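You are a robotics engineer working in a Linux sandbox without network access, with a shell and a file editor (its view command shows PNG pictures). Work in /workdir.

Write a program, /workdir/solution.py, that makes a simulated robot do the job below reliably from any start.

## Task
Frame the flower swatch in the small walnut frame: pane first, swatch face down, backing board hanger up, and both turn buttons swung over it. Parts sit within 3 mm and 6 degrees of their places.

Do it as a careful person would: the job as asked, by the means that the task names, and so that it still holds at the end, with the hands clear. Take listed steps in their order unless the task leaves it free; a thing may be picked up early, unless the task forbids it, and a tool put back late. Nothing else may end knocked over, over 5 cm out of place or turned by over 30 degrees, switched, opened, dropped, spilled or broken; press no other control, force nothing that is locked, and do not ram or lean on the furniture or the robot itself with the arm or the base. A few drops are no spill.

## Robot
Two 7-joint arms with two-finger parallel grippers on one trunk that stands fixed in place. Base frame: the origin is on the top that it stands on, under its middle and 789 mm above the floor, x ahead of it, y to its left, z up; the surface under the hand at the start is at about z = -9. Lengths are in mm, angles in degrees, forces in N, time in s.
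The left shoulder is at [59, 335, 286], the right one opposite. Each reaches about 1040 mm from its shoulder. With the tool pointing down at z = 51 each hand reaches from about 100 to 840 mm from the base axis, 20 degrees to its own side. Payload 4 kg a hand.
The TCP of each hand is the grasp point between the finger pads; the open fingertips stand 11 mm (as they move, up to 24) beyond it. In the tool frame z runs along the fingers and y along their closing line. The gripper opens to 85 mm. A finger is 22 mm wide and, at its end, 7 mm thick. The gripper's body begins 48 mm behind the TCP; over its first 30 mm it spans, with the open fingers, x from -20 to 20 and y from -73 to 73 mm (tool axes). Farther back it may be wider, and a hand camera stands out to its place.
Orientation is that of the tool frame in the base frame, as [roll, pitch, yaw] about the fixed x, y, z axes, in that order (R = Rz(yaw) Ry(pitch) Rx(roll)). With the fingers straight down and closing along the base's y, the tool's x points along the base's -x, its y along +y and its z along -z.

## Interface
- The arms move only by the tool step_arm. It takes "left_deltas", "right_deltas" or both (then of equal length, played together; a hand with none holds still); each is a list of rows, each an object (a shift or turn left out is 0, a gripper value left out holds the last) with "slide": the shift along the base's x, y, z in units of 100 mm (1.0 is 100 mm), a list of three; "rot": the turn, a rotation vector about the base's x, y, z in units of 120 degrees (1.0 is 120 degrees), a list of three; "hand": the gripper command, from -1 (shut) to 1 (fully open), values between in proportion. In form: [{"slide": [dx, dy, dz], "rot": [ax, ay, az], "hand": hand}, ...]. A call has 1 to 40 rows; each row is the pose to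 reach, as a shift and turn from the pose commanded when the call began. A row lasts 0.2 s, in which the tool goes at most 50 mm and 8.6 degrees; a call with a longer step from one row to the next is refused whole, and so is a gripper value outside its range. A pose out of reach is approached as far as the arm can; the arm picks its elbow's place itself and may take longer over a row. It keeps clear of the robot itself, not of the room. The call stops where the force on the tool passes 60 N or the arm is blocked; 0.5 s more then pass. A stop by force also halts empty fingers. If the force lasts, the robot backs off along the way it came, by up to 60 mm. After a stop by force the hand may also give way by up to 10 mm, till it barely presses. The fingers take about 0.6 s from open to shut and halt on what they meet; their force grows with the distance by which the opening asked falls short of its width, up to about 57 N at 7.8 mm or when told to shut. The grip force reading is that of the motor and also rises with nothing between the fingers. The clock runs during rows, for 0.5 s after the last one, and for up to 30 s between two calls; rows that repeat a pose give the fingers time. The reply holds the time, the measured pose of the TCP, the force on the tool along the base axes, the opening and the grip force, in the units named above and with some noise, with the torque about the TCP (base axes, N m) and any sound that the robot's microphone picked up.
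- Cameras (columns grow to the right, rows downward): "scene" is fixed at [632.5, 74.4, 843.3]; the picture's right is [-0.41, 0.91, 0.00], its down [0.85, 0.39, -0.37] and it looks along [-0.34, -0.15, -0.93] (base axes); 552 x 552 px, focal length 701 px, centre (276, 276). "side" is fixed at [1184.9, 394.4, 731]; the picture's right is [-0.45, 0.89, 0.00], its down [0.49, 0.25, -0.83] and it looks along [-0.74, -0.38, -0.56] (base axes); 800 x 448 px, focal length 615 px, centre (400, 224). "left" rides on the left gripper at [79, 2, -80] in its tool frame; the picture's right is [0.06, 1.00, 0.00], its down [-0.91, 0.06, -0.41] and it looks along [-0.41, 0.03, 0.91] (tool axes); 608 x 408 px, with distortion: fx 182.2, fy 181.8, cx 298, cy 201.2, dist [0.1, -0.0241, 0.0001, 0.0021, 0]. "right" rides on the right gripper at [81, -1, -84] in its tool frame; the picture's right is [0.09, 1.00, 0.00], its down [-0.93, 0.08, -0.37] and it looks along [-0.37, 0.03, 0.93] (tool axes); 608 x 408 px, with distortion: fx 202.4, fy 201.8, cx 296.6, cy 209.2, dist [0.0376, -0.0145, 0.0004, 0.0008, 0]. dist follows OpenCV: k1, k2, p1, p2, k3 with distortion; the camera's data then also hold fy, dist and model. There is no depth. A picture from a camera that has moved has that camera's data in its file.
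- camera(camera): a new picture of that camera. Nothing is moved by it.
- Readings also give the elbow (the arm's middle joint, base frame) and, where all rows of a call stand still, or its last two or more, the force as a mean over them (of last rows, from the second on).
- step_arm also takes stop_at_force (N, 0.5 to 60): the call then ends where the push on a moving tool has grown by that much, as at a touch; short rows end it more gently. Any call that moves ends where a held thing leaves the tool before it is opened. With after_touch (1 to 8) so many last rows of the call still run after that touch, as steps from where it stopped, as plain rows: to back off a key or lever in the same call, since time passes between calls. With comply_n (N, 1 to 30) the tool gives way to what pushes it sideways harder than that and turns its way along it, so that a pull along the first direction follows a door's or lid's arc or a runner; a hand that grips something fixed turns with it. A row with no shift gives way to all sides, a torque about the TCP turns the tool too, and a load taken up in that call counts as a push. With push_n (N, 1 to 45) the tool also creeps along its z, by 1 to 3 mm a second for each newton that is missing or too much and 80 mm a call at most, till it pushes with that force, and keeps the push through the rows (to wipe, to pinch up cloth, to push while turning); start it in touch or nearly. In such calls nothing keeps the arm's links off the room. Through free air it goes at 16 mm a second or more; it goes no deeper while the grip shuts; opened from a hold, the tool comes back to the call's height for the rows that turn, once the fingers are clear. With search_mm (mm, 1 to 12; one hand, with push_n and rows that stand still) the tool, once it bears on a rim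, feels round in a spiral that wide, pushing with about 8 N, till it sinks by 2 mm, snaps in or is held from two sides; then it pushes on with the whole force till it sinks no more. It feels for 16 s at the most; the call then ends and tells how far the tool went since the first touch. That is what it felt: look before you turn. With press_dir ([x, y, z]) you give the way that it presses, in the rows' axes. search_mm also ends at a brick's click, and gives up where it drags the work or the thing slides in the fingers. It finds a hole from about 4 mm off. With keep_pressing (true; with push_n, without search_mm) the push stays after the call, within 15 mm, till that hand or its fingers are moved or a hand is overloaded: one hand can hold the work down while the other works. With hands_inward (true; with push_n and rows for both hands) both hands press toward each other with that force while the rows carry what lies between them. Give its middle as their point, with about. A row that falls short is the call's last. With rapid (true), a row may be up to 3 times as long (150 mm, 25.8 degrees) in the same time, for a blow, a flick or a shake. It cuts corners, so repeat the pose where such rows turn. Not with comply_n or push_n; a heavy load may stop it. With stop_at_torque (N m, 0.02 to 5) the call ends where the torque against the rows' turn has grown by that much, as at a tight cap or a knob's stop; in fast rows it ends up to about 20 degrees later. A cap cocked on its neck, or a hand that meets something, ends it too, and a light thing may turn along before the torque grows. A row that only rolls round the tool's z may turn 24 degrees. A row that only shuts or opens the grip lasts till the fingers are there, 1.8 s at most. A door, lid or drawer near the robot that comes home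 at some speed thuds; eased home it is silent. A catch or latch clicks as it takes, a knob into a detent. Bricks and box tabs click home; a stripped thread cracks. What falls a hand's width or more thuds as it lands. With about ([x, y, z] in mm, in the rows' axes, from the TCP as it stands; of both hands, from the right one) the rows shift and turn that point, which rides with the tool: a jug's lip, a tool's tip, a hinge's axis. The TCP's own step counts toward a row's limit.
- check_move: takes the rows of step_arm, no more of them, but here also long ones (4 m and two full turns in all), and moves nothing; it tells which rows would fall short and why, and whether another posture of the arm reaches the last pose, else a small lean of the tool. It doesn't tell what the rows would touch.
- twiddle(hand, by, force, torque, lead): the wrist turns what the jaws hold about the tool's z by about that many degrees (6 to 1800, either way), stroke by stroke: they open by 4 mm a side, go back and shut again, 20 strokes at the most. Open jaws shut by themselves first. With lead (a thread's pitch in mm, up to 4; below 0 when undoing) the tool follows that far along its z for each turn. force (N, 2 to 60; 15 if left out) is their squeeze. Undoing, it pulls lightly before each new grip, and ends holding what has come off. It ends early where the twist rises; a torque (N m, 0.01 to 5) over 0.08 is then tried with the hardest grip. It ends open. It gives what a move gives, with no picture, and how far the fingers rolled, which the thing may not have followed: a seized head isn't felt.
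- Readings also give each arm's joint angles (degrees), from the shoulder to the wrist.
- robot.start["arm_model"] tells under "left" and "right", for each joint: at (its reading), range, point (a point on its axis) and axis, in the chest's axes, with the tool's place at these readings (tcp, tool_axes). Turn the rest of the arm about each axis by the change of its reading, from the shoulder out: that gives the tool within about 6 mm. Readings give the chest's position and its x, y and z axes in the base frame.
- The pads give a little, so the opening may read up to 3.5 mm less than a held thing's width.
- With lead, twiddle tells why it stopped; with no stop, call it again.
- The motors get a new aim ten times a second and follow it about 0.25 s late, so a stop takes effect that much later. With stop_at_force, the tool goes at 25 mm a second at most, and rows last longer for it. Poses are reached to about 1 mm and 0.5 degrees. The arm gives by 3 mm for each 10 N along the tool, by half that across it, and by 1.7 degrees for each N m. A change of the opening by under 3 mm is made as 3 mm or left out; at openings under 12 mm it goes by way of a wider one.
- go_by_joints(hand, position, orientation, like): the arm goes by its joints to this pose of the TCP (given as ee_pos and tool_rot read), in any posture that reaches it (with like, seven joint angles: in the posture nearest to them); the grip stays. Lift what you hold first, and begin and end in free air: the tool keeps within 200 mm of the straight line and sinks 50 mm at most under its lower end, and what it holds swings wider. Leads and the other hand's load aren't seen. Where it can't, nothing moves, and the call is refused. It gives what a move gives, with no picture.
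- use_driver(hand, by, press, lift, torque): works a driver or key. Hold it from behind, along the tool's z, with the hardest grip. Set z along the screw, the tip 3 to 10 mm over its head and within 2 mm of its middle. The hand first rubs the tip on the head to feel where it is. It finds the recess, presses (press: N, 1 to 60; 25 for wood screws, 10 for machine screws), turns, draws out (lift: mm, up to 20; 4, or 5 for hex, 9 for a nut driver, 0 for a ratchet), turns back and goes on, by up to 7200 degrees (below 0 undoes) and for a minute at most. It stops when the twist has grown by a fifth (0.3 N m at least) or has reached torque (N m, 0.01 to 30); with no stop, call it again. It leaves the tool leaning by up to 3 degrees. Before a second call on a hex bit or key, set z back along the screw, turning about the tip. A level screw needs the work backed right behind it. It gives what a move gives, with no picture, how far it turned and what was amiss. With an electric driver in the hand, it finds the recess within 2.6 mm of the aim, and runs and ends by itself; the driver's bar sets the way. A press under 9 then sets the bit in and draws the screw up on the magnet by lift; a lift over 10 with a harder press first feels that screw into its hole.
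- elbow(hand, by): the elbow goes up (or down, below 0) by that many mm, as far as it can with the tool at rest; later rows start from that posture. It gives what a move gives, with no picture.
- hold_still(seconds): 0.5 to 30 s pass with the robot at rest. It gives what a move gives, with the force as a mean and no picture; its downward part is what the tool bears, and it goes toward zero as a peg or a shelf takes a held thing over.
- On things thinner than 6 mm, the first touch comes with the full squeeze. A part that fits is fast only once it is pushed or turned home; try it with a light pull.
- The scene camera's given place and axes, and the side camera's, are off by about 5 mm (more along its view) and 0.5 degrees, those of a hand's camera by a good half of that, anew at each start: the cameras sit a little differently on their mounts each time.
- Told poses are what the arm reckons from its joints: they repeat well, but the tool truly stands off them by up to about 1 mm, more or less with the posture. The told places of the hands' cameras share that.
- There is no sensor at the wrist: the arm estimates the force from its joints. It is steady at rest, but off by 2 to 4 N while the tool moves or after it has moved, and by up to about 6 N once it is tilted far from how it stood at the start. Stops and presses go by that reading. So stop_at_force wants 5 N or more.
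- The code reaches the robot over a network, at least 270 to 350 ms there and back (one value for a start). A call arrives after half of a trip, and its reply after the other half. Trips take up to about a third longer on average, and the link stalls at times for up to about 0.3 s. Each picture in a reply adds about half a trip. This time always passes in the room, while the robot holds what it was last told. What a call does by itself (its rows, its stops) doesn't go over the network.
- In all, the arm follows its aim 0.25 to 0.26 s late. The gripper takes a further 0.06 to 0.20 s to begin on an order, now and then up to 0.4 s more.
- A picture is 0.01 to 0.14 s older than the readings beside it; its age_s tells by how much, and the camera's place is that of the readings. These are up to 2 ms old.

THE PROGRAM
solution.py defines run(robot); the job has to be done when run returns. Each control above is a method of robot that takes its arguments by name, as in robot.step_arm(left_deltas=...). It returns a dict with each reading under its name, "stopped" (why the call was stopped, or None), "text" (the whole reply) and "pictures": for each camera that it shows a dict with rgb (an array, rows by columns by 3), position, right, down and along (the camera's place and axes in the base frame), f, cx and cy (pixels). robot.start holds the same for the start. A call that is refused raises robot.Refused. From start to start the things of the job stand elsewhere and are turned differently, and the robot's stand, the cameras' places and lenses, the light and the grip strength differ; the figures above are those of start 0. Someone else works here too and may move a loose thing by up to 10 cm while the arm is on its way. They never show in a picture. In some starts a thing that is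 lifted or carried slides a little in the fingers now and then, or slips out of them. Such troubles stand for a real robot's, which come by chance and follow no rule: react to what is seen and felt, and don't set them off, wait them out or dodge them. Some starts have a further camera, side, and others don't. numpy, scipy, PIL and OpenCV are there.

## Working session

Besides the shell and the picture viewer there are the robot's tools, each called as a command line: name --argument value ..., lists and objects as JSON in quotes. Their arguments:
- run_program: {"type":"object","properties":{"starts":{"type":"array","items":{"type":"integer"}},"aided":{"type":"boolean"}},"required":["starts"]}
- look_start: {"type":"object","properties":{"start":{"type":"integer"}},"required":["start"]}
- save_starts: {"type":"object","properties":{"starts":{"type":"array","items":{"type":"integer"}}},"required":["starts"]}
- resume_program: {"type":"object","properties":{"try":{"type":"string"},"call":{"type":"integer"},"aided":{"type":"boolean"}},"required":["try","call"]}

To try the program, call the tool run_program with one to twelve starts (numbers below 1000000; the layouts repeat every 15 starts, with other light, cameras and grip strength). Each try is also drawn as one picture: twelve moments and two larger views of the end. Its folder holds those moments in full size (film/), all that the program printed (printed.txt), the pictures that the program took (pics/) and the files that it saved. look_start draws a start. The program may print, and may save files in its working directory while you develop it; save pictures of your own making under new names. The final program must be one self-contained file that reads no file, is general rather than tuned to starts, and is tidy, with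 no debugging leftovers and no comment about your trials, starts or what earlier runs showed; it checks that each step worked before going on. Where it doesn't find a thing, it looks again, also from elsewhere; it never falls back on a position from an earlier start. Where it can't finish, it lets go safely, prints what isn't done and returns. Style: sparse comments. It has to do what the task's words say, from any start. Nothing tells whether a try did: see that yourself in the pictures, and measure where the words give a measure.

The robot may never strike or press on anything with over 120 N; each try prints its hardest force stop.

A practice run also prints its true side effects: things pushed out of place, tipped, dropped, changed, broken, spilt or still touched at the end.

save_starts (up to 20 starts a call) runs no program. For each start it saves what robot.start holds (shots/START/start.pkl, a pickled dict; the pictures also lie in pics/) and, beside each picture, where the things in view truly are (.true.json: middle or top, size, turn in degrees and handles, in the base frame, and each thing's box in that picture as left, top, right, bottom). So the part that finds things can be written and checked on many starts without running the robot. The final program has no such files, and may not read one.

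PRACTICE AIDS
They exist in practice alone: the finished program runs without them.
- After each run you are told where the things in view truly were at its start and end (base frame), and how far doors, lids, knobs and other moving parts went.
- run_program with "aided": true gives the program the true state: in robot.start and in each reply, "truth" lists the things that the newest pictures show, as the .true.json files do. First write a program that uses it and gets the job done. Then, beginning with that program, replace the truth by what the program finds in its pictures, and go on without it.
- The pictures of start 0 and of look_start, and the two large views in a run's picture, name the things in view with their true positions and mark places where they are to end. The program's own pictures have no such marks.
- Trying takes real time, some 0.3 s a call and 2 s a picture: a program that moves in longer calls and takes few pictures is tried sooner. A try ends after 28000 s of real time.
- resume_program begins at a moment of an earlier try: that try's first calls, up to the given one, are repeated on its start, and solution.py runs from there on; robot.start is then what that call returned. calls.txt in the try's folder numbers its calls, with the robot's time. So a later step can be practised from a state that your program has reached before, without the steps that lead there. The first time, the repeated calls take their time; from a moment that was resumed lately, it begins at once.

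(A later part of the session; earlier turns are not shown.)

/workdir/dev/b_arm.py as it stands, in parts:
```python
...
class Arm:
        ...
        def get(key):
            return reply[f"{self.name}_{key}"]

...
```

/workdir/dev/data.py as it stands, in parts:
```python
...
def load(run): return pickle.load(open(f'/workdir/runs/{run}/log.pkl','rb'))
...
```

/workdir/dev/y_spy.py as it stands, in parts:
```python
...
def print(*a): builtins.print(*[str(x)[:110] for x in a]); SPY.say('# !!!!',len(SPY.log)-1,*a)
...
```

```bash
cd /workdir/dev && cat b_arm.py; cat mk.sh; cat sm.sh; cat strip.py; ls -d /workdir/*/ | head; ls /workdir/runs 2>/dev/null | tail -20
```

```text
# ---------------------------------------------------------------- arms

FULL_OPENING = 85
EYE = np.array([80, 0, -82])
UPPER_ARM, FOREARM, WRIST = 420, 314, 309
# Balls (x, y, z, radius) in the tool frame that cover the hand, its camera and the wrist.
HAND_BALLS = np.array([
    [0, 42, 0, 16], [0, -42, 0, 16], [0, 0, 8, 16], [0, 30, -10, 26], [0, -30, -10, 26],
    [0, 40, -62, 36], [0, -40, -62, 36], [0, 0, -110, 48], [80, 0, -92, 34], [-55, 0, -118, 32],
    [0, 0, -170, 48], [55, 0, -170, 42], [0, 0, -240, 48], [0, 0, -WRIST, 58]])


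class Trouble(Exception):
    """A step did not go as planned."""


class NoWay(Trouble):
    """Neither arm can do a step as things lie."""


def tip_reach(opening):
    """How far the fingertips stand beyond the TCP."""
    return 10.5 + (np.sqrt(57.15 ** 2 - (opening / 2 - 5) ** 2) - 43.1) * 0.942


def eased(count):
    steps = np.minimum(np.minimum(np.arange(1, count + 3), np.arange(count + 2, 0, -1)), 3)
    return np.cumsum(steps) / steps.sum()


class Arm:
    def __init__(self, robot, name):
        self.robot, self.name = robot, name
        self.outward = 1 if name == "left" else -1
        self.shoulder = np.add(robot.start["arm_model"][name]["point"][1], robot.start["chest position"])
        self.read(robot.start)
        self.aim, self.cornered = self.pose, False

    def read(self, reply):
        def get(key):
            return reply[f"{self.name}_{key}"]

        self.pose = shift(get("ee_pos"))
        self.pose[:3, :3] = Rotation.from_euler("xyz", get("tool_rot"), degrees=True).as_matrix()
        self.opening, self.joints = get("opening"), get("joint angles")

    def wrist(self, T):
        return apply(T, -Z * WRIST) - self.shoulder

    def strain(self, T):
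        """How awkward a tool pose is with the elbow up: 0 is easy, over 50 is hopeless."""
        wrist = self.wrist(T)
        span = norm(wrist)
        if not 246 < span < 728:
            return 100
        dip = np.arccos((FOREARM ** 2 + span ** 2 - UPPER_ARM ** 2) / (2 * FOREARM * span))
        forearm = apply(turn(unit(np.cross(Z, wrist)) * np.degrees(dip)), wrist)
        bend = angle_between(forearm, T[:3, 2])
        roll = angle_between(np.cross(T[:3, 2], forearm), T[:3, 1])
        excess = [(300 - span) / 25, (span - 670) / 25, (20 - bend) / 12, (bend - 95) / 10,
                  (roll - 115) / 25, (150 - norm(wrist[:2])) / 30, -wrist[0] / 50,
                  (200 - norm(pos(T) - self.shoulder)) / 15]
        return np.sum(np.maximum(excess, 0) ** 2)

    def line(self, a, b, step=35, step_turn=7.5):
        """Poses from a to b. Long ways curve round the shoulder's front; the roll keeps the last joint off its end."""
        (p, heading, swing), (q, last_heading, last_swing) = split_pose(a), split_pose(b)
        start, end = bearing(self.wrist(a)), bearing(self.wrist(b))
        wound = -self.outward * self.joints[6] if gap(a, self.aim)[1] < 1 else 0
        roll = wrap(last_heading - end) + end - wrap(heading - start - wound) - start - wound
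        if gap(a, b)[1] < 30:
            roll = wrap(roll)
        out, back = (complex(*(point - self.shoulder)[:2]) for point in (p, q))
        sweep = np.log(back) - np.log(out)
        far = abs(back - out) > 80

        def point(t):
            around = out * np.exp(sweep * t) - out - (back - out) * t
            return p + (q - p) * t + far * np.array([around.real, around.imag, 0])

        length = np.hypot(abs(sweep) * max(abs(out), abs(back)), (q - p)[2]) if far else norm(q - p)
        count = max(length / step, (abs(roll) + norm(last_swing - swing)) / step_turn)
        return [tool_pose(point(t), heading + roll * t, swing + (last_swing - swing) * t)
                for t in (eased(int(np.ceil(count))) if count > 0.5 else [1])]

    def rows(self, poses, openings=None):
        rows, before = [], np.zeros(3)
        for k, T in enumerate(poses):
            v = rotvec(T[:3, :3] @ self.aim[:3, :3].T)
            before = min(v, v - unit(v) * 360, key=lambda w: norm(w - before))
            rows.append({"slide": ((pos(T) - pos(self.aim)) / 100).tolist(), "rot": (before / 120).tolist()})
            if openings:
                rows[-1]["hand"] = float(np.clip(2 * openings[k] / FULL_OPENING - 1, -1, 1))
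        return {f"{self.name}_deltas": rows}

    def reach(self, poses):
        """How many of the poses the arm can play before one falls short."""
        try:
            text = self.robot.check_move(**self.rows(poses))["text"]
        except self.robot.Refused:
            return 0
        if "every row is in reach" in text:
            return len(poses)
        first = re.search(r"row (\d+)", text)
        return int(first[1]) - 1 if first else 0

    def send(self, poses, openings=None, **options):
        try:
            reply = self.robot.step_arm(**self.rows(poses, openings), **options)
        except self.robot.Refused as refusal:
            raise Trouble(f"a move was refused: {refusal}") from None
        self.read(reply)
        self.aim, self.cornered = poses[-1], "out of reach" in reply["text"]
        if reply["stopped"] or self.cornered:
            self.aim = self.pose
            return reply["stopped"] or "a pose was out of reach"
        return None

    def follow(self, poses, openings=None, free=True):
        """Plays the poses. In free air the readings also correct the reckoned aim."""
        poses, openings = poses + poses[-1:], openings and openings + openings[-1:]
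        for k in range(0, len(poses), 40):
            stop = self.send(poses[k:k + 40], openings and openings[k:k + 40])
            if stop:
                raise Trouble(stop)
        if free:
            off, twist = gap(self.pose, self.aim)
            share = 1 if off > 1.2 or twist > 0.7 else 0.3
            twist = rotvec(self.pose[:3, :3] @ self.aim[:3, :3].T)
            self.aim = (shift((pos(self.pose) - pos(self.aim)) * share)
                        @ turn_about(pos(self.aim), twist * share) @ self.aim)

    def move(self, T, step=35, free=True):
        self.follow(self.line(self.aim, T, step), free=free)

    def settle(self, T, within=0.35):
        """Moves till the readings agree with T."""
        for _ in range(5):
            self.move(T @ inv(self.pose) @ self.aim, 8, free=False)
            off, twist = gap(self.pose, T)
            if off < within and twist < 0.5:
                break

    def wound_up(self):
        return abs(self.joints[2]) > 100

    def unwind(self):
        """Keeps a high pose, but takes the plain elbow-up posture."""
        like = [float(-self.outward * bearing(self.wrist(self.pose))), 12, 0, 98, 0, 70, 60]
        angles = Rotation.from_matrix(self.pose[:3, :3]).as_euler("xyz", degrees=True)
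        with contextlib.suppress(self.robot.Refused):
            self.read(self.robot.go_by_joints(
                hand=self.name, position=pos(self.pose).tolist(), orientation=angles.tolist(), like=like))
            self.aim = self.pose

    def get_free(self, other):
        """Eases the last joint off its end and edges away from the rest of the robot."""
        if abs(self.joints[6]) > 170:
            self.move(self.aim @ turn(-Z * 25 * self.outward * np.sign(self.joints[6])))
        away = unit((pos(self.pose) - other.shoulder) * [1, 1, 0])
        for way in (unit(away + X), away, X, Z):
            path = self.line(self.aim, shift(way * 30) @ self.aim)
            if self.reach(path) == len(path):
                return self.follow(path)

    def grip(self, *openings):
        self.follow([self.aim] * len(openings), list(openings), free=False)

    def touch(self, T, force=6):
        """Creeps toward T and tells whether the tool met something on the way."""
        start, way = self.aim, pos(T) - pos(self.aim)
        count = int(np.clip(norm(way) / 1.5, 1, 40))
        stop = self.send([shift(way * (k + 1) / count) @ start for k in range(count)], stop_at_force=force)
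        if stop:
            self.aim = shift(unit(way) * ((pos(self.pose) - pos(start)) @ unit(way))) @ start
        return bool(stop)
cd /workdir/dev; cat [a-h]_*.py "$@" > ../solution.py; python -m pyflakes ../solution.py 2>/dev/null | head; python -c "import ast;ast.parse(open('/workdir/solution.py').read())"; wc -l ../solution.py
# usage: sm.sh runprefix pattern
for d in /workdir/runs/$1*; do echo "== ${d##*/}"; grep '^#' $d/trace.txt | grep -E "$2" | cut -c3-${3:-150}; done
import sys,glob,json,os,numpy as np,cv2
sys.path.insert(0,'/workdir/dev')
import importlib.util
spec=importlib.util.spec_from_file_location('s','/workdir/dev/final_v1.py'); S=importlib.util.module_from_spec(spec); spec.loader.exec_module(S)
rows=[]
NC=14
for d in sorted(sum([glob.glob('../runs/'+p) for p in sys.argv[1:]],[])):
    pics=[]
    for j in sorted(glob.glob(d+'/pics/*.json'),key=lambda s:int(os.path.basename(s).split('_')[0])):
        if 'true' in j or not ('left' in j or 'right' in j): continue
        p=json.load(open(j)); p['rgb']=cv2.imread(j[:-5]+'.png')[...,::-1]; p['n']=os.path.basename(j)[:-5]; pics.append(p)
    V=[S.View(p) for p in pics]
    a,b=V[-2:]
    mid=(S.pos(a.pose)+S.pos(b.pose))/2
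    best=None
    for z in (4,12):
      for pose,scale in S.spot('frame',a,np.array([*mid[:2],z]),160,[0.93,0.99,1.05],3):
        f=S.fit(S.SHAPES['frame'],pose,scale,[a,b],[4,4,8,0,0,4,4]); r=S.rating('frame',f,[a,b])
        if best is None or r>best[0]: best=(r,f)
    F=best[1].pose
    g=S.apply(F,S.patch((110,150),0,(88,120))[:,[1,0,2]]).reshape(120,88,3)
    tiles=[]
    for k in range(9,len(V)-1):
        v,w=V[k],V[k+1]
        e=S.pos(v.pose)-S.pos(F)
        if abs(S.norm(S.pos(v.pose)-S.pos(w.pose))-90)<3 and v.sees(S.apply(F,S.patch((80,50),0,(2,2)))).all() and S.norm(e[:2])<210:
            px=v.project(g).astype(np.float32)
            t=cv2.remap(np.ascontiguousarray(pics[k]['rgb'][...,::-1]),px,None,cv2.INTER_LINEAR)
            cv2.putText(t,pics[k]['n'][:3],(2,10),0,.35,(0,255,255),1); tiles.append(t)
    if len(tiles)>NC: tiles=[tiles[int(round(i))] for i in np.linspace(0,len(tiles)-1,NC)]
    lab=np.zeros((120,50,3),np.uint8); cv2.putText(lab,d.split('start')[-1],(2,60),0,.45,(255,255,255),1)
    rows.append(np.hstack([lab]+tiles+[np.zeros((120,88,3),np.uint8)]*(NC-len(tiles))))
cv2.imwrite('/tmp/s.png',np.vstack(rows))
/workdir/dev/
/workdir/pics/
/workdir/runs/
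/workdir/shots/
/workdir/start0/
038_start314
038_start348
038_start352
038_start354
038_start358
038_start359
039_start400000
039_start401516
039_start403032
039_start404548
039_start406064
039_start407580
039_start409096
039_start410612
039_start412128
039_start413644
039_start415160
039_start416676
040_start325
040_start413644
```

```bash
cd /workdir/runs/039_start413644 && ls && ls film pics | head -80 && sed -n 150,172p calls.txt | cut -c1-400; cat printed.txt
```

```text
calls.txt
film
film.png
pics
printed.txt
solution.py
film:
00_0s.png
01_24s.png
02_40s.png
03_78s.png
04_100s.png
05_127s.png
06_158s.png
07_218s.png
08_266s.png
09_336s.png
10_393s.png
11_479s.png

pics:
000_left.json
000_left.png
000_right.json
000_right.png
000_scene.json
000_scene.png
000_side.json
000_side.png
005_scene.json
005_scene.png
009_right.json
009_right.png
011_right.json
011_right.png
014_right.json
014_right.png
016_right.json
016_right.png
019_right.json
019_right.png
021_right.json
021_right.png
024_right.json
024_right.png
026_right.json
026_right.png
029_right.json
029_right.png
031_right.json
031_right.png
035_right.json
035_right.png
038_right.json
038_right.png
041_right.json
041_right.png
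044_right.json
044_right.png
052_left.json
052_left.png
061_left.json
061_left.png
069_scene.json
069_scene.png
074_left.json
074_left.png
076_left.json
076_left.png
081_right.json
081_right.png
084_right.json
084_right.png
088_right.json
088_right.png
090_right.json
090_right.png
093_right.json
093_right.png
095_right.json
095_right.png
097_right.json
097_right.png
099_right.json
099_right.png
102_right.json
150 337.5 s step_arm
151 339.4 s step_arm
152 339.7 s check_move
153 342.9 s step_arm
154 344.5 s step_arm
155 344.8 s camera
156 347.6 s step_arm
157 347.9 s camera
158 354.2 s step_arm
159 354.5 s check_move
160 361.6 s step_arm
161 361.9 s camera
162 364.6 s step_arm
163 364.9 s camera
164 365.6 s check_move
165 367.4 s step_arm
166 370.6 s step_arm
167 370.9 s camera
168 372.9 s step_arm
169 375.3 s step_arm
170 376.7 s step_arm
171 378.5 s step_arm
172 380.4 s step_arm
The swatch is framed.
```

```bash
cd /workdir/dev && python strip.py '039_*' && cat mp.py
```

```text
import sys,glob,numpy as np,cv2
ims=[]
for spec in sys.argv[2:]:
    run,ids=spec.split(':')
    d=glob.glob('../runs/'+run)[0]
    for i in ids.split(','):
        f=glob.glob(f'{d}/pics/{int(i):03d}_*.png')[0]
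        im=cv2.imread(f)
        if im.shape[:2]!=(408,608):
            s=min(408/im.shape[0],608/im.shape[1]); t=cv2.resize(im,None,fx=s,fy=s); im=np.zeros((408,608,3),np.uint8); im[:t.shape[0],:t.shape[1]]=t
        cv2.putText(im,d.split('/')[-1]+' '+f.split('/')[-1],(5,15),0,.5,(0,255,255),1); ims.append(im)
nc=int(sys.argv[1])
while len(ims)%nc: ims.append(ims[0]*0)
cv2.imwrite('/tmp/m.png',np.vstack([np.hstack(ims[k:k+nc]) for k in range(0,len(ims),nc)]))
```

View /tmp/s.png

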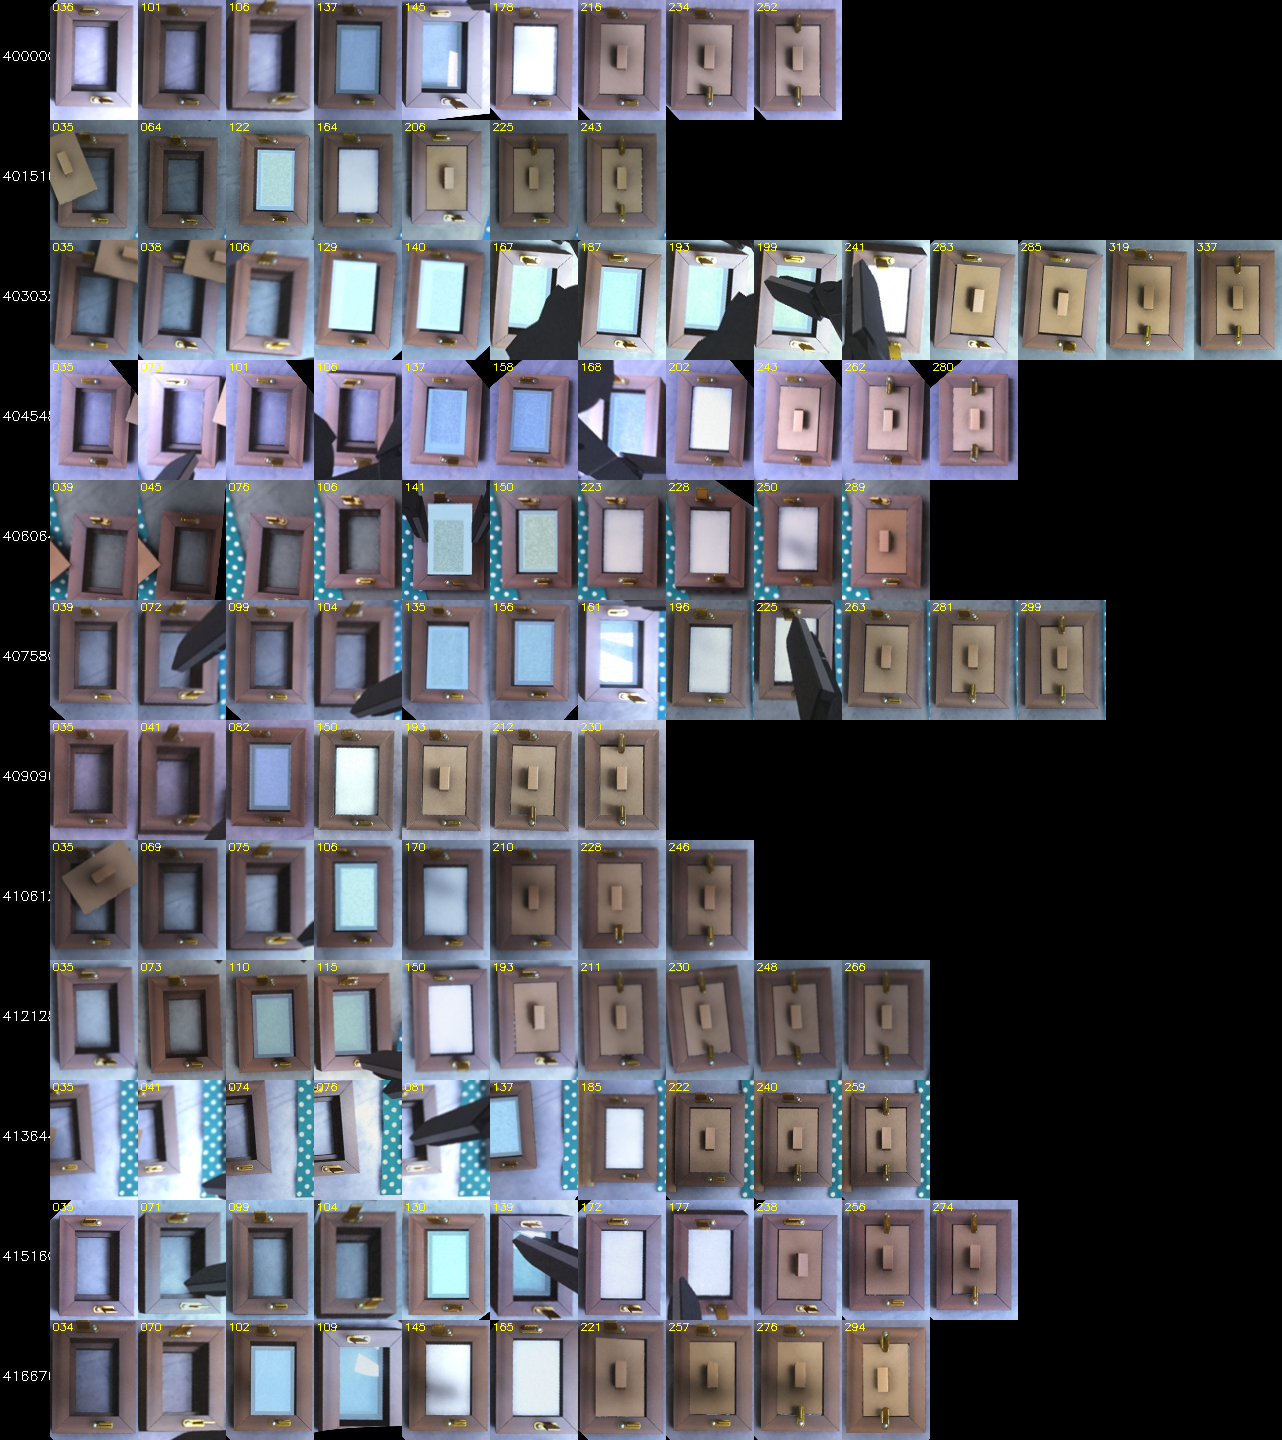

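```bash
cd /workdir/runs/039_start413644 && ls pics | grep png | tr '\n' ' '; sed -n 172,200p calls.txt; cd /workdir/dev; python mp.py 2 039_start413644:154,164,166; for i in 154 164 166; do python - <<EOF
import json,glob
j=json.load(open(glob.glob('/workdir/runs/039_start413644/pics/${i}_*.json')[0]))
print({k:j[k] for k in ('position','along')})
EOF
done
```

```text
000_left.png 000_right.png 000_scene.png 000_side.png 005_scene.png 009_right.png 011_right.png 014_right.png 016_right.png 019_right.png 021_right.png 024_right.png 026_right.png 029_right.png 031_right.png 035_right.png 038_right.png 041_right.png 044_right.png 052_left.png 061_left.png 069_scene.png 074_left.png 076_left.png 081_right.png 084_right.png 088_right.png 090_right.png 093_right.png 095_right.png 097_right.png 099_right.png 102_right.png 104_right.png 106_right.png 108_right.png 113_right.png 122_right.png 127_right.png 130_right.png 137_right.png 139_right.png 146_left.png 148_left.png 154_right.png 164_right.png 166_right.png 185_right.png 187_right.png 192_left.png 194_left.png 198_left.png 207_left.png 215_left.png 222_left.png 224_left.png 229_left.png 240_left.png 243_left.png 247_left.png 259_left.png 261_left.png 172 380.4 s step_arm
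173 380.7 s check_move
174 385.1 s step_arm
175 385.4 s camera
176 387.8 s step_arm
177 389.8 s step_arm
178 391.0 s step_arm
179 392.2 s step_arm
180 393.4 s step_arm
181 394.6 s step_arm
182 394.9 s camera
183 397.4 s step_arm
184 399.0 s step_arm
185 401.0 s step_arm
186 401.4 s check_move
187 404.6 s step_arm
188 406.4 s step_arm
189 406.7 s camera
190 409.4 s step_arm
191 409.8 s camera
192 411.8 s check_move
193 413.6 s step_arm
194 416.6 s step_arm
195 416.9 s camera
196 418.9 s step_arm
197 421.1 s step_arm
198 422.9 s step_arm
199 424.1 s step_arm
200 428.5 s step_arm
{'position': [327.8, -225.7, 97.8], 'along': [-0.7479, -0.3648, -0.5546]}
{'position': [421.5, -130.3, 166.7], 'along': [-0.2952, -0.2726, -0.9157]}
{'position': [429.3, -89.8, 167.8], 'along': [-0.3177, -0.2444, -0.9161]}
```

View /tmp/m.png

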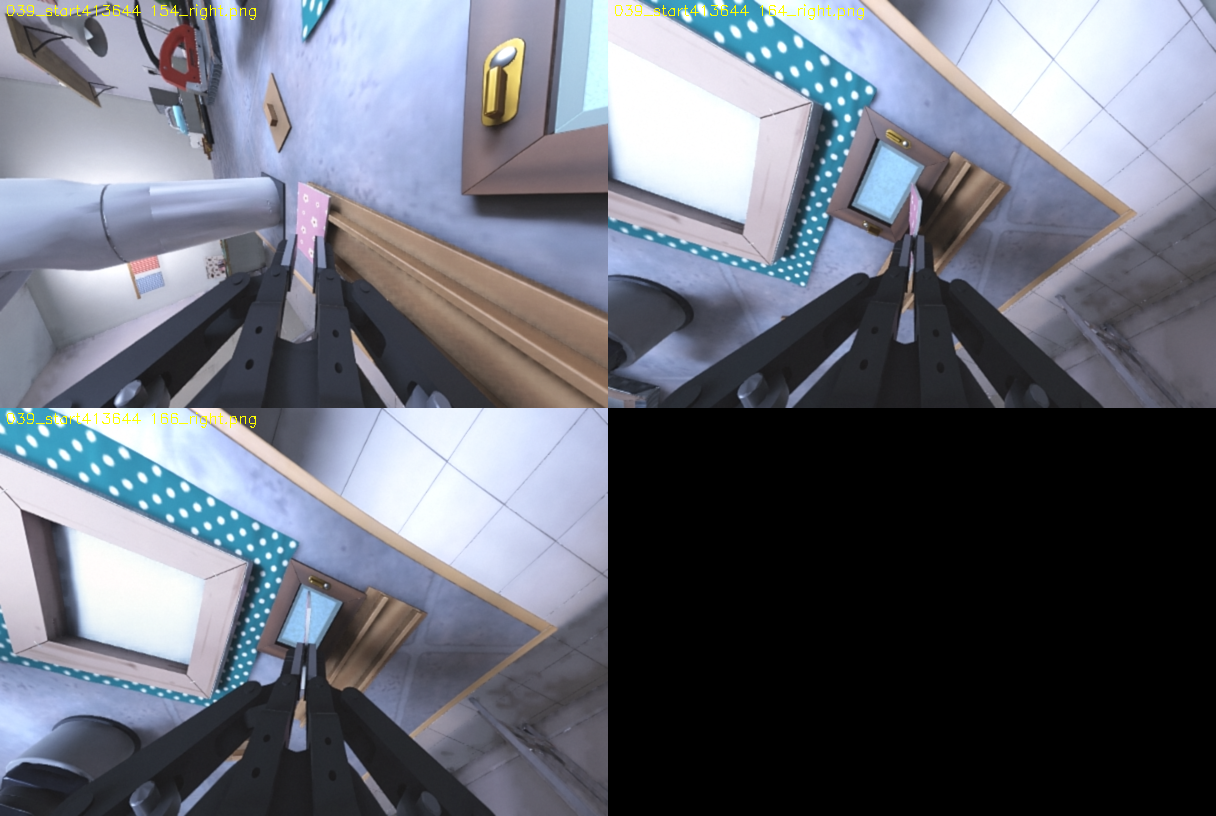

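```bash
cd /workdir/runs/039_start413644 && sed -n 195,215p calls.txt; grep -n "REST\b\|^REST\|^SHEET\|^FRAME\|^POCKET\|^THICK\|RIB" /workdir/dev/c_vision.py | head -20
```

```text
195 416.9 s camera
196 418.9 s step_arm
197 421.1 s step_arm
198 422.9 s step_arm
199 424.1 s step_arm
200 428.5 s step_arm
201 429.9 s step_arm
202 431.9 s step_arm
203 432.2 s check_move
204 435.4 s step_arm
205 437.2 s step_arm
206 437.5 s camera
207 440.3 s step_arm
208 440.6 s camera
209 442.3 s check_move
210 444.2 s step_arm
211 447.2 s step_arm
212 447.5 s camera
213 449.5 s step_arm
214 451.7 s step_arm
215 453.3 s step_arm
80:SHEET = np.array([86.5, 54.4])
81:FRAME, POCKET = np.array([127, 94.8]), np.array([89.2, 57])
82:FRAME_HEIGHT, RIM, PIVOT = 13.7, 18.9, 54
83:REST, RIB_HEIGHT, RIB_OFFSET = np.array([230, 80, 16]), 11, 22
85:THICKNESS = {"pane": 2, "swatch": 2.7, "board": 3.5}
145:    "rest": Shape(outline(REST, -RIB_HEIGHT, 2, sides=(1, 3)), patch(REST[:2] - 14, -5, (12, 4)),
146:                  [block(REST, -REST[2], -RIB_HEIGHT)]
147:                  + [block((REST[0] + 60, 5.5), -RIB_HEIGHT, 0, (0, y)) for y in (-RIB_OFFSET, RIB_OFFSET)]),
345:    grid = apply(rest.pose, patch((REST[0] - 30, 140), 0, (25, 141))).reshape(141, 25, 3)
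351:    both = np.sqrt(ridge[:-2 * RIB_OFFSET] * ridge[2 * RIB_OFFSET:])
```

```bash
cd /workdir/dev && cat > t80.py <<'EOF'
import sys,glob,json,numpy as np,cv2,importlib.util
spec=importlib.util.spec_from_file_location('s','/workdir/dev/final_v3.py'); S=importlib.util.module_from_spec(spec); spec.loader.exec_module(S)
ims=[]
for spec_ in sys.argv[1:]:
    run,ids=spec_.split(':')
    for i in ids.split(','):
        f=glob.glob(f'../runs/{run}/pics/{int(i):03d}_*.png')[0]
        im=cv2.imread(f)
        c=cv2.resize(im[140:300,230:380],None,fx=4,fy=4,interpolation=cv2.INTER_CUBIC)
        cv2.putText(c,run+' '+i,(5,15),0,.5,(0,255,255),1)
        ims.append(c)
cv2.imwrite('/tmp/z.png',np.hstack(ims))
EOF
python t80.py 039_start413644:164,166; ls ../runs/040_start413644 ../runs/040_start413644/pics | head -20; grep -n "" ../runs/040_start413644/trace.txt | grep -i "scoop\|lay_in" | head
```

```text
../runs/040_start413644:
calls.txt
film
film.png
log.pkl
pics
printed.txt
solution.py
trace.txt

../runs/040_start413644/pics:
000_left.json
000_left.png
000_right.json
000_right.png
000_scene.json
000_scene.png
000_side.json
000_side.png
005_scene.json
188:   pic 35 right scoop_up:swatch/approach:swatch
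190:   scoop_up:swatch r 12 t 283.5 [256.9, -304.8, 31.4] F [2.8, 1.5, 2.9] o 14.0 0.1 [-30  75 -53 103  32  84  44]
191:   scoop_up:swatch r 12 t 286.7 [243.8, -304.6, 28.6] F [2.8, 0.7, 2.1] o 14.0 0.0 [-31  75 -54 106  33  82  42]
193:   scoop_up:swatch r 7 t 288.9 [239.0, -304.2, 50.5] F [1.6, 0.5, 0.6] o 2.9 35.6 [-32  73 -55 108  31  83  42]
197:# 35 scoop_up:swatch 35 -1 5.0 -0.0 0 right
198:   lay_in r 15 t 292.7 [327.4, -307.8, 84.5] F [0.8, 2.0, 1.6] o 2.9 35.2 [-43  38 -67 135  56  43  22]
207:   lay_in r 14 t 301.5 [356.5, -181.4, 82.1] F [2.2, 1.0, 2.9] o 2.9 35.3 [ -9  35 -49 124  44  40 -33]
209:   pic 36 right /lay_in
211:   lay_in r 5 t 304.0 [357.7, -181.9, 75.7] F [0.8, 1.8, 3.5] o 2.9 36.1 [ -8  36 -48 125  45  39 -34]
213:   lay_in r 12 t 307.2 [358.1, -182.0, 57.3] F [2.5, 1.5, 4.9] o 2.9 35.3 [ -6  38 -45 126  49  36 -38]
```

View /tmp/z.png

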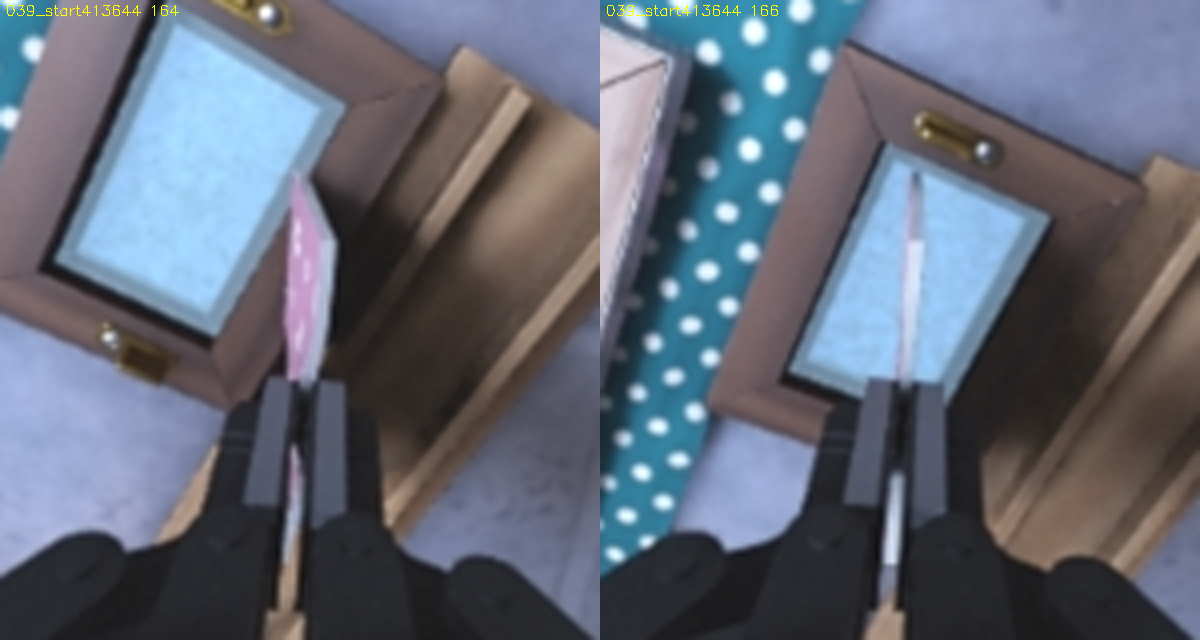

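```bash
cd /workdir/runs/039_start413644 && awk '$4!="check_move"{n++} n>=152 && n<=168 {print n, $0}' calls.txt; cat /workdir/dev/z_probe.py; sed -n 186,216p ../040_start413644/trace.txt | cut -c1-200; cat /workdir/dev/y_spy.py
```

```text
152 171 378.5 s step_arm
153 172 380.4 s step_arm
153 173 380.7 s check_move
154 174 385.1 s step_arm
155 175 385.4 s camera
156 176 387.8 s step_arm
157 177 389.8 s step_arm
158 178 391.0 s step_arm
159 179 392.2 s step_arm
160 180 393.4 s step_arm
161 181 394.6 s step_arm
162 182 394.9 s camera
163 183 397.4 s step_arm
164 184 399.0 s step_arm
165 185 401.0 s step_arm
165 186 401.4 s check_move
166 187 404.6 s step_arm
167 188 406.4 s step_arm
168 189 406.7 s camera
def variant(j):
    L,R=j.arms; j.go(R,j.berths[R][-1]); fr=flat_pose([204,-288,6],162); s=.926
    j.go(L,tool_pose([220,-150,120],-60,X*-20))
    def ok(T): return L.reach(L.line(L.aim,T)[::-3][::-1])==len(L.line(L.aim,T)[::-3])
    for b,d in((4,0),(2,0),(4,20),(4,40)):
        j.go(R,j.berths[R][b]); o=[]
        for h,lean in itertools.product((0,180),(0,-26,26,-38,38)):
            row=''.join('.#'[ok(button_pose(fr@shift(-X*d),s,0,a)@tips_at([13,0,4],h,lean,3))] for a in range(0,91,15))
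            if '#' in row: o.append(f'{h}/{lean}:{row}')
        builtins.print(b,d,*o)
    j.run=lambda:0
   approach:swatch r 2 t 274.2 [342.9, -572.7, 286.1] F [1.3, 2.9, -0.1] o 14.0 0.1 [-87  20 -63  98  19  74  41]
   approach:swatch r 24 t 279.8 [256.4, -304.8, 49.1] F [1.3, 1.7, 2.3] o 14.0 0.0 [-31  73 -54 104  30  85  43]
   pic 35 right scoop_up:swatch/approach:swatch
# 35 approach:swatch right
   scoop_up:swatch r 12 t 283.5 [256.9, -304.8, 31.4] F [2.8, 1.5, 2.9] o 14.0 0.1 [-30  75 -53 103  32  84  44]
   scoop_up:swatch r 12 t 286.7 [243.8, -304.6, 28.6] F [2.8, 0.7, 2.1] o 14.0 0.0 [-31  75 -54 106  33  82  42]
      ~ swatch [208.0, -302.0, 15.0] 88.0 0 [14.0, 17.0]
   scoop_up:swatch r 7 t 288.9 [239.0, -304.2, 50.5] F [1.6, 0.5, 0.6] o 2.9 35.6 [-32  73 -55 108  31  83  42]
      ~ swatch [203.0, -302.0, 27.0] 88.0 32 [12.0, 41.0]
      ~ rest [298.0, -305.0, 5.0] -2.0 0 [-3.0, 14.0]
# 35 pinched:swatch 2.9 [ 0.8 -1.4 -6. ]
# 35 scoop_up:swatch 35 -1 5.0 -0.0 0 right
   lay_in r 15 t 292.7 [327.4, -307.8, 84.5] F [0.8, 2.0, 1.6] o 2.9 35.2 [-43  38 -67 135  56  43  22]
      ~ swatch [326.0, -307.0, 41.0] 88.0 89 [15.0, 66.0]
   regrip r 2 t 294.1 [327.4, -307.8, 84.4] F [0.9, 1.9, 1.6] o 12.7 0.0 [-43  38 -67 135  56  43  22]
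      ~ swatch [329.0, -307.0, 39.0] 88.0 83 [14.0, 64.0]
   regrip r 7 t 296.3 [327.6, -307.5, 68.7] F [2.0, 2.7, 4.3] o 12.7 0.1 [-40  40 -63 136  60  41  19]
   regrip r 3 t 297.9 [327.7, -307.6, 68.8] F [2.0, 2.6, 4.7] o 2.9 35.3 [-40  40 -63 136  60  41  19]
      ~ swatch [327.0, -307.0, 39.0] 88.0 89 [14.0, 64.0]
# 35 regrip
# 35 pinched:swatch 2.9 [  0.5  -0.6 -19.2]
   lay_in r 14 t 301.5 [356.5, -181.4, 82.1] F [2.2, 1.0, 2.9] o 2.9 35.3 [ -9  35 -49 124  44  40 -33]
      ~ swatch [357.0, -181.0, 52.0] 38.0 89 [27.0, 78.0]
   pic 36 right /lay_in
# 36 frame_in sup0.66 err[ 1.1 -1.5 -0.5] yaw-0.4 tilt0.0/0
   lay_in r 5 t 304.0 [357.7, -181.9, 75.7] F [0.8, 1.8, 3.5] o 2.9 36.1 [ -8  36 -48 125  45  39 -34]
      ~ swatch [358.0, -181.0, 46.0] 38.0 89 [20.0, 71.0]
   lay_in r 12 t 307.2 [358.1, -182.0, 57.3] F [2.5, 1.5, 4.9] o 2.9 35.3 [ -6  38 -45 126  49  36 -38]
      ~ swatch [358.0, -181.0, 28.0] 38.0 89 [2.0, 53.0]
   lay_in r 4 t 308.8 [357.7, -181.8, 61.0] F [1.5, 1.8, 3.4] o 2.9 35.8 [ -6  38 -46 125  48  37 -37]
      ~ swatch [358.0, -181.0, 31.0] 38.0 89 [6.0, 57.0]

import pickle,time,builtins,traceback
NAMES=dict(frame='small walnut frame',pane='acrylic pane',swatch='flower swatch',board='backing board',rest='ribbed rest')
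np.set_printoptions(precision=1,suppress=True,linewidth=200)
class Spy:
    def __init__(s,r):
        s.r=r; s.start=r.start; s.Refused=r.Refused; s.T={}; s.log=[]; s.f=open('trace.txt','w'); s.last={}; s.upd(r.start); s.stack=['']; s.job=None
    def upd(s,rep):
        for t in rep.get('truth') or []:
            o=s.T.get(t['name']); s.T[t['name']]=t
            if o and any(o.get(k)!=t.get(k) for k in('centre','yaw','foot_top_z')) and 'button' not in t['name']: s.say('      ~',t['name'].split()[-1],t['centre'],t.get('yaw'),t.get('tilt'),t.get('foot_top_z'))
        s.last.update({k:v for k,v in rep.items() if k not in('pictures','truth')})
    def say(s,*a): builtins.print(*a,file=s.f,flush=True)
    def __getattr__(s,n):
        def call(**kw):
            try: rep=getattr(s.r,n)(**kw)
            except s.Refused as e: s.say('  ',n,'REFUSED',e); raise
            h='left' if 'left_deltas' in kw else 'right'; tag='/'.join(s.stack[-2:])
            extra=[l[:200] for l in rep['text'].split('\n') if not l.startswith(('left_','right_','time_s','chest','stops so')) and 'joints allow' not in l]
            if n=='step_arm': s.say('  ',s.stack[-1],h[0],len(kw[h+'_deltas']),'t',rep['time_s'],rep[h+'_ee_pos'],'F',rep[h+'_force'],'o',rep[h+'_opening'],rep[h+'_grasp_force'],np.round(rep[h+'_joint angles']).astype(int),*extra)
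            elif n=='go_by_joints': s.say('# unwind',kw['hand'],s.last[kw['hand']+'_joint angles'],rep[kw['hand']+'_joint angles'],*extra)
            elif n!='camera': s.say('  ',n,h[0],len(kw.get(h+'_deltas',[])),*extra)
            s.upd(rep)
            if n=='camera': s.say('   pic',len(s.log),kw['camera'],tag); s.log.append(dict(tag=tag,cam=kw['camera'],pic=rep['pictures'][kw['camera']],last=dict(s.last),truth=dict(s.T),known={k:tuple(v) for k,v in s.job.known.items()},scale=s.job.scale,table=s.job.table,tall=s.job.tall))
            return rep
        return call
def err(n,P,H=None):
    t=SPY.T.get(NAMES[n])
    if not t: return pos(P)
    s=(SPY.T[NAMES['frame']]['size'][0]+SPY.T[NAMES['frame']]['size'][1])/221.8; h={'frame':-13.7,'pane':2,'swatch':2.7,'board':14.1,'rest':-t['size'][2]/s}[n]*s
    e=apply(P,Z*h/2)-[*t['centre'][:2],(t['centre'][2]+sum(t['foot_top_z']))/3]
    if H is not None: e=apply(turn(-Z*yaw_of(H)),e)
    return f"err{e} yaw{wrap(yaw_of(P)-t['yaw'],180):.1f} tilt{tilt_of(P):.1f}/{t['tilt']}"
def spy(name,after=None):
    f=getattr(Job,name)
    def g(self,*a,**k):
        SPY.stack.append(name+''.join(':'+x for x in a if isinstance(x,str) and x in NAMES))
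        try: r=f(self,*a,**k)
        finally: tag=SPY.stack.pop()
        if after:
            try: SPY.say('#',len(SPY.log)-1,tag,*after(self,r,*a))
            except Exception as e: SPY.say('# spy',repr(e))
        return r
    setattr(Job,name,g)
def _find(j,r,n):
    o=[f'sup{j.known[n].support:.2f} s{j.known[n].scale:.3f}',err(n,r)]
    if n=='frame': o+=[np.round(j.buttons),[t['now'] for t in SPY.T.values() if 'button' in t['name']]]
    if n in PARTS and gap(r,j.seat(n))[0]<40: p=inv(j.seat(n))@r; o+=['REL',pos(p),f'{wrap(yaw_of(p),180):.1f} {tilt_of(p):.1f}']
    return o
def _pinched(j,r,arm,n,*a):
    t=SPY.T.get(NAMES[n])
    return [arm.opening,t and apply(inv(arm.pose),t['centre'])-Z*(tip_reach(3)+j.width/2)]
spy('find',_find); spy('survey',lambda j,r,n:[list(j.known)]); spy('map_tall_things',lambda j,r,p:[len(j.tall),len(p),p.mean(0)])
spy('approach',lambda j,r,arm,n,*a:[arm.name]); spy('in_hand',lambda j,r,arm,n,*a:[err(n,r,arm.pose)])
spy('frame_in',lambda j,r,*a:[f"sup{r.support:.2f}",err('frame',r.pose,j.working.pose)])
spy('take',lambda j,r,*a:[f'cost{r[1].cost:.1f} lean{180-tilt_of(r[1].pose):.0f} floor{r[1].on_floor} w{r[1].width:.1f} o{j.hold[1]} sq{r[1].squeeze:.1f}',apply(r[1].pose,Z*tip_reach(r[1].width))])
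spy('refresh_rest',lambda j,r,s:[f"sup{j.known['rest'].support:.2f}",err('rest',j.known['rest'].pose,j.known['rest'].pose)])
spy('scoop_up',lambda j,r,arm,n,s:[s.slope,s.side,round(s.depth,1),round(s.offset,1),s.lean,arm.name]); spy('pinched',_pinched)
for n in('nudge','lay_in','drop_in','set_down','back_off','right_board','regrip','drag_clear'): spy(n,lambda *a:[])
spy('swing_button',lambda j,r,*e:[e,np.round(j.buttons),[t['now'] for t in SPY.T.values() if 'button' in t['name']]])
def print(*a): builtins.print(*[str(x)[:110] for x in a]); SPY.say('# !!!!',len(SPY.log)-1,*a)
def run(robot):
    global SPY
    for c in('left','right','scene'):
        if c not in robot.start['pictures']: robot.start['pictures'][c]=robot.camera(camera=c)['pictures'][c]
    SPY=Spy(robot); j=SPY.job=Job(SPY)
    try: variant(j); j.run()
    except Exception: builtins.print(traceback.format_exc()[-700:])
    finally: pickle.dump(SPY.log,open('log.pkl','wb')); SPY.say('# end',SPY.last['time_s'])
def variant(j): pass
```

```bash
cd /workdir/runs/039_start413644 && cmp /workdir/solution.py /workdir/dev/final_v3.py && echo same; paste <(grep camera calls.txt) <(ls pics | grep png | grep -v ^000) | sed -n 36,50p; sed -n 172,206p calls.txt | tr '\n' ';'
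```

```text
same
106 237.3 s camera	130_right.png
112 247.2 s camera	137_right.png
114 250.2 s camera	139_right.png
120 266.0 s camera	146_left.png
122 269.1 s camera	148_left.png
127 286.4 s camera	154_right.png
136 308.4 s camera	164_right.png
138 311.2 s camera	166_right.png
155 344.8 s camera	185_right.png
157 347.9 s camera	187_right.png
161 361.9 s camera	192_left.png
163 364.9 s camera	194_left.png
167 370.9 s camera	198_left.png
175 385.4 s camera	207_left.png
182 394.9 s camera	215_left.png
172 380.4 s step_arm;173 380.7 s check_move;174 385.1 s step_arm;175 385.4 s camera;176 387.8 s step_arm;177 389.8 s step_arm;178 391.0 s step_arm;179 392.2 s step_arm;180 393.4 s step_arm;181 394.6 s step_arm;182 394.9 s camera;183 397.4 s step_arm;184 399.0 s step_arm;185 401.0 s step_arm;186 401.4 s check_move;187 404.6 s step_arm;188 406.4 s step_arm;189 406.7 s camera;190 409.4 s step_arm;191 409.8 s camera;192 411.8 s check_move;193 413.6 s step_arm;194 416.6 s step_arm;195 416.9 s camera;196 418.9 s step_arm;197 421.1 s step_arm;198 422.9 s step_arm;199 424.1 s step_arm;200 428.5 s step_arm;201 429.9 s step_arm;202 431.9 s step_arm;203 432.2 s check_move;204 435.4 s step_arm;205 437.2 s step_arm;206 437.5 s camera;
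```

```bash
cd /workdir/dev && sed -n 125,139p ../runs/039_start413644/calls.txt && cat > ../solution.py <<'EOF'
def show(rep):
    print(rep["time_s"], rep["right_ee_pos"], rep["right_tool_rot"], rep["right_force"], rep["right_opening"])
    for t in rep.get("truth") or []:
        if any(w in t["name"] for w in ("swatch", "rest", "small walnut frame")) and "button" not in t["name"]:
            print("  ", t["name"], t["centre"], t.get("yaw"), t.get("tilt"), t.get("foot_top_z"))

def run(robot):
    show(robot.camera(camera="right"))
    robot.camera(camera="side")
    show(robot.camera(camera="scene"))
    raise SystemError("probe only")
EOF
```

```text
125 280.5 s step_arm
126 286.1 s step_arm
127 286.4 s camera
128 289.8 s step_arm
129 293.0 s step_arm
130 295.2 s step_arm
131 299.0 s step_arm
132 300.4 s step_arm
133 302.6 s step_arm
134 304.4 s step_arm
135 308.1 s step_arm
136 308.4 s camera
137 310.9 s step_arm
138 311.2 s camera
139 313.4 s step_arm
```

resume_program --try "039_start413644" --call 135 --aided true

```text
start 413644: the program crashed; ended at 309 s after 1 calls; force stops 0; side effects: sf swatch is still touched; picture: runs/041_start413644/film.png
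truly, at the start (base frame, mm): small walnut frame middle [357.0, -182.0, 3.0], turned 18.0 degrees; acrylic pane middle [378.0, -309.0, 15.0], turned 103.0 degrees; flower swatch middle [213.0, -303.0, 15.0], turned 88.0 degrees; backing board middle [378.0, -226.0, 18.0], turned 85.0 degrees; right turn button middle [401.0, -157.0, 14.0], turned to 0.0 degrees (shut 90.0, open 0.0); left turn button middle [312.0, -206.0, 14.0], turned to 0.0 degrees (shut 90.0, open 0.0); small canvas middle [262.0, 22.0, 5.0], turned 14.0 degrees; teal dotted cotton middle [263.0, 23.0, -3.0], its own corners [[162.0, -143.0, -3.0], [425.0, -80.0, -3.0], [363.0, 184.0, -3.0], [100.0, 121.0, -3.0]], 100% lying open; ribbed rest middle [297.0, -305.0, 5.0], turned -2.0 degrees; sponge middle [342.0, 242.0, 13.0]
truly, at the end (base frame, mm): small walnut frame middle [359.0, -134.0, 3.0], turned 13.0 degrees; acrylic pane middle [359.0, -135.0, 1.0], turned -167.0 degrees; flower swatch middle [355.0, -177.0, 37.0], turned 37.0 degrees; backing board middle [91.0, -193.0, 3.0], turned 130.0 degrees; left turn button middle [312.0, -154.0, 14.0], turned to 0.0 degrees (shut 90.0, open 0.0); ribbed rest middle [331.0, -224.0, 5.0], turned 13.0 degrees; right turn button middle [406.0, -113.0, 14.0], turned to 0.0 degrees (shut 90.0, open 0.0); small canvas middle [262.0, 22.0, 5.0], turned 14.0 degrees; teal dotted cotton middle [263.0, 23.0, -3.0], its own corners [[162.0, -143.0, -3.0], [423.0, -76.0, -3.0], [363.0, 184.0, -3.0], [100.0, 121.0, -3.0]], 100% lying open; sponge middle [342.0, 242.0, 13.0]
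truly, parts that move: right turn button turns from 90 (shut) to 0 (open) degrees: 0 at the start, 0 to 0 on the way, 0 at the end; left turn button turns from 90 (shut) to 0 (open) degrees: 0 at the start, 0 to 0 on the way, 0 at the end
Traceback (most recent call last):
  File "solution.py", line 8, in run
    show(robot.camera(camera="right"))
    ~~~~^^^^^^^^^^^^^^^^^^^^^^^^^^^^^^
  File "solution.py", line 2, in show
    print(rep["time_s"], rep["right_ee_pos"], rep["right_tool_rot"], rep["right_force"], rep["right_opening"])
          ~~~^^^^^^^^^^
KeyError: 'time_s'
```

```bash
cd /workdir/dev && cat > ../solution.py <<'EOF'
def show(rep):
    print(*[rep.get(k) for k in ("time_s", "right_ee_pos", "right_tool_rot", "right_force", "right_opening")])
    for t in rep.get("truth") or []:
        if any(w in t["name"] for w in ("swatch", "rest")):
            print("  ", t["name"], t["centre"], t.get("yaw"), t.get("tilt"), t.get("foot_top_z"))

def run(robot):
    show(robot.start)
    show(robot.camera(camera="right"))
    robot.camera(camera="side")
    raise SystemError("probe only")
EOF
```

```text
(no output)
```

resume_program --try "039_start413644" --call 134 --aided true

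```text
start 413644: the program crashed; ended at 306 s after 2 calls; force stops 0; side effects: sf swatch is still touched; picture: runs/042_start413644/film.png
truly, at the start (base frame, mm): small walnut frame middle [357.0, -182.0, 3.0], turned 18.0 degrees; acrylic pane middle [378.0, -309.0, 15.0], turned 103.0 degrees; flower swatch middle [213.0, -303.0, 15.0], turned 88.0 degrees; backing board middle [378.0, -226.0, 18.0], turned 85.0 degrees; right turn button middle [401.0, -157.0, 14.0], turned to 0.0 degrees (shut 90.0, open 0.0); left turn button middle [312.0, -206.0, 14.0], turned to 0.0 degrees (shut 90.0, open 0.0); small canvas middle [262.0, 22.0, 5.0], turned 14.0 degrees; teal dotted cotton middle [263.0, 23.0, -3.0], its own corners [[162.0, -143.0, -3.0], [425.0, -80.0, -3.0], [363.0, 184.0, -3.0], [100.0, 121.0, -3.0]], 100% lying open; ribbed rest middle [297.0, -305.0, 5.0], turned -2.0 degrees; sponge middle [342.0, 242.0, 13.0]
truly, at the end (base frame, mm): small walnut frame middle [357.0, -181.0, 3.0], turned 17.0 degrees; acrylic pane middle [357.0, -182.0, 1.0], turned -162.0 degrees; flower swatch middle [327.0, -307.0, 39.0], turned 88.0 degrees; backing board middle [91.0, -193.0, 3.0], turned 130.0 degrees; ribbed rest middle [297.0, -306.0, 5.0], turned -2.0 degrees; left turn button middle [312.0, -206.0, 14.0], turned to 0.0 degrees (shut 90.0, open 0.0); right turn button middle [401.0, -157.0, 14.0], turned to 0.0 degrees (shut 90.0, open 0.0); sponge middle [342.0, 242.0, 13.0]; small canvas middle [262.0, 22.0, 5.0], turned 14.0 degrees; teal dotted cotton middle [263.0, 23.0, -3.0], its own corners [[162.0, -143.0, -3.0], [425.0, -80.0, -3.0], [363.0, 184.0, -3.0], [100.0, 121.0, -3.0]], 100% lying open
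truly, parts that move: right turn button turns from 90 (shut) to 0 (open) degrees: 0 at the start, 0 to 0 on the way, 0 at the end; left turn button turns from 90 (shut) to 0 (open) degrees: 0 at the start, 0 to 0 on the way, 0 at the end
304.4 [327.9, -308.5, 68.6] [179.9, 0.0, 87.6] [0.5, 0.5, 3.7] 2.9
   flower swatch [327.0, -307.0, 39.0] 88.0 89 [14.0, 64.0]
   ribbed rest [297.0, -306.0, 5.0] -2.0 0 [-3.0, 14.0]
None None None None None
   flower swatch [327.0, -307.0, 39.0] 88.0 89 [14.0, 64.0]
   ribbed rest [297.0, -306.0, 5.0] -2.0 0 [-3.0, 14.0]
Traceback (most recent call last):
  File "solution.py", line 11, in run
    raise SystemError("probe only")
SystemError: probe only
```

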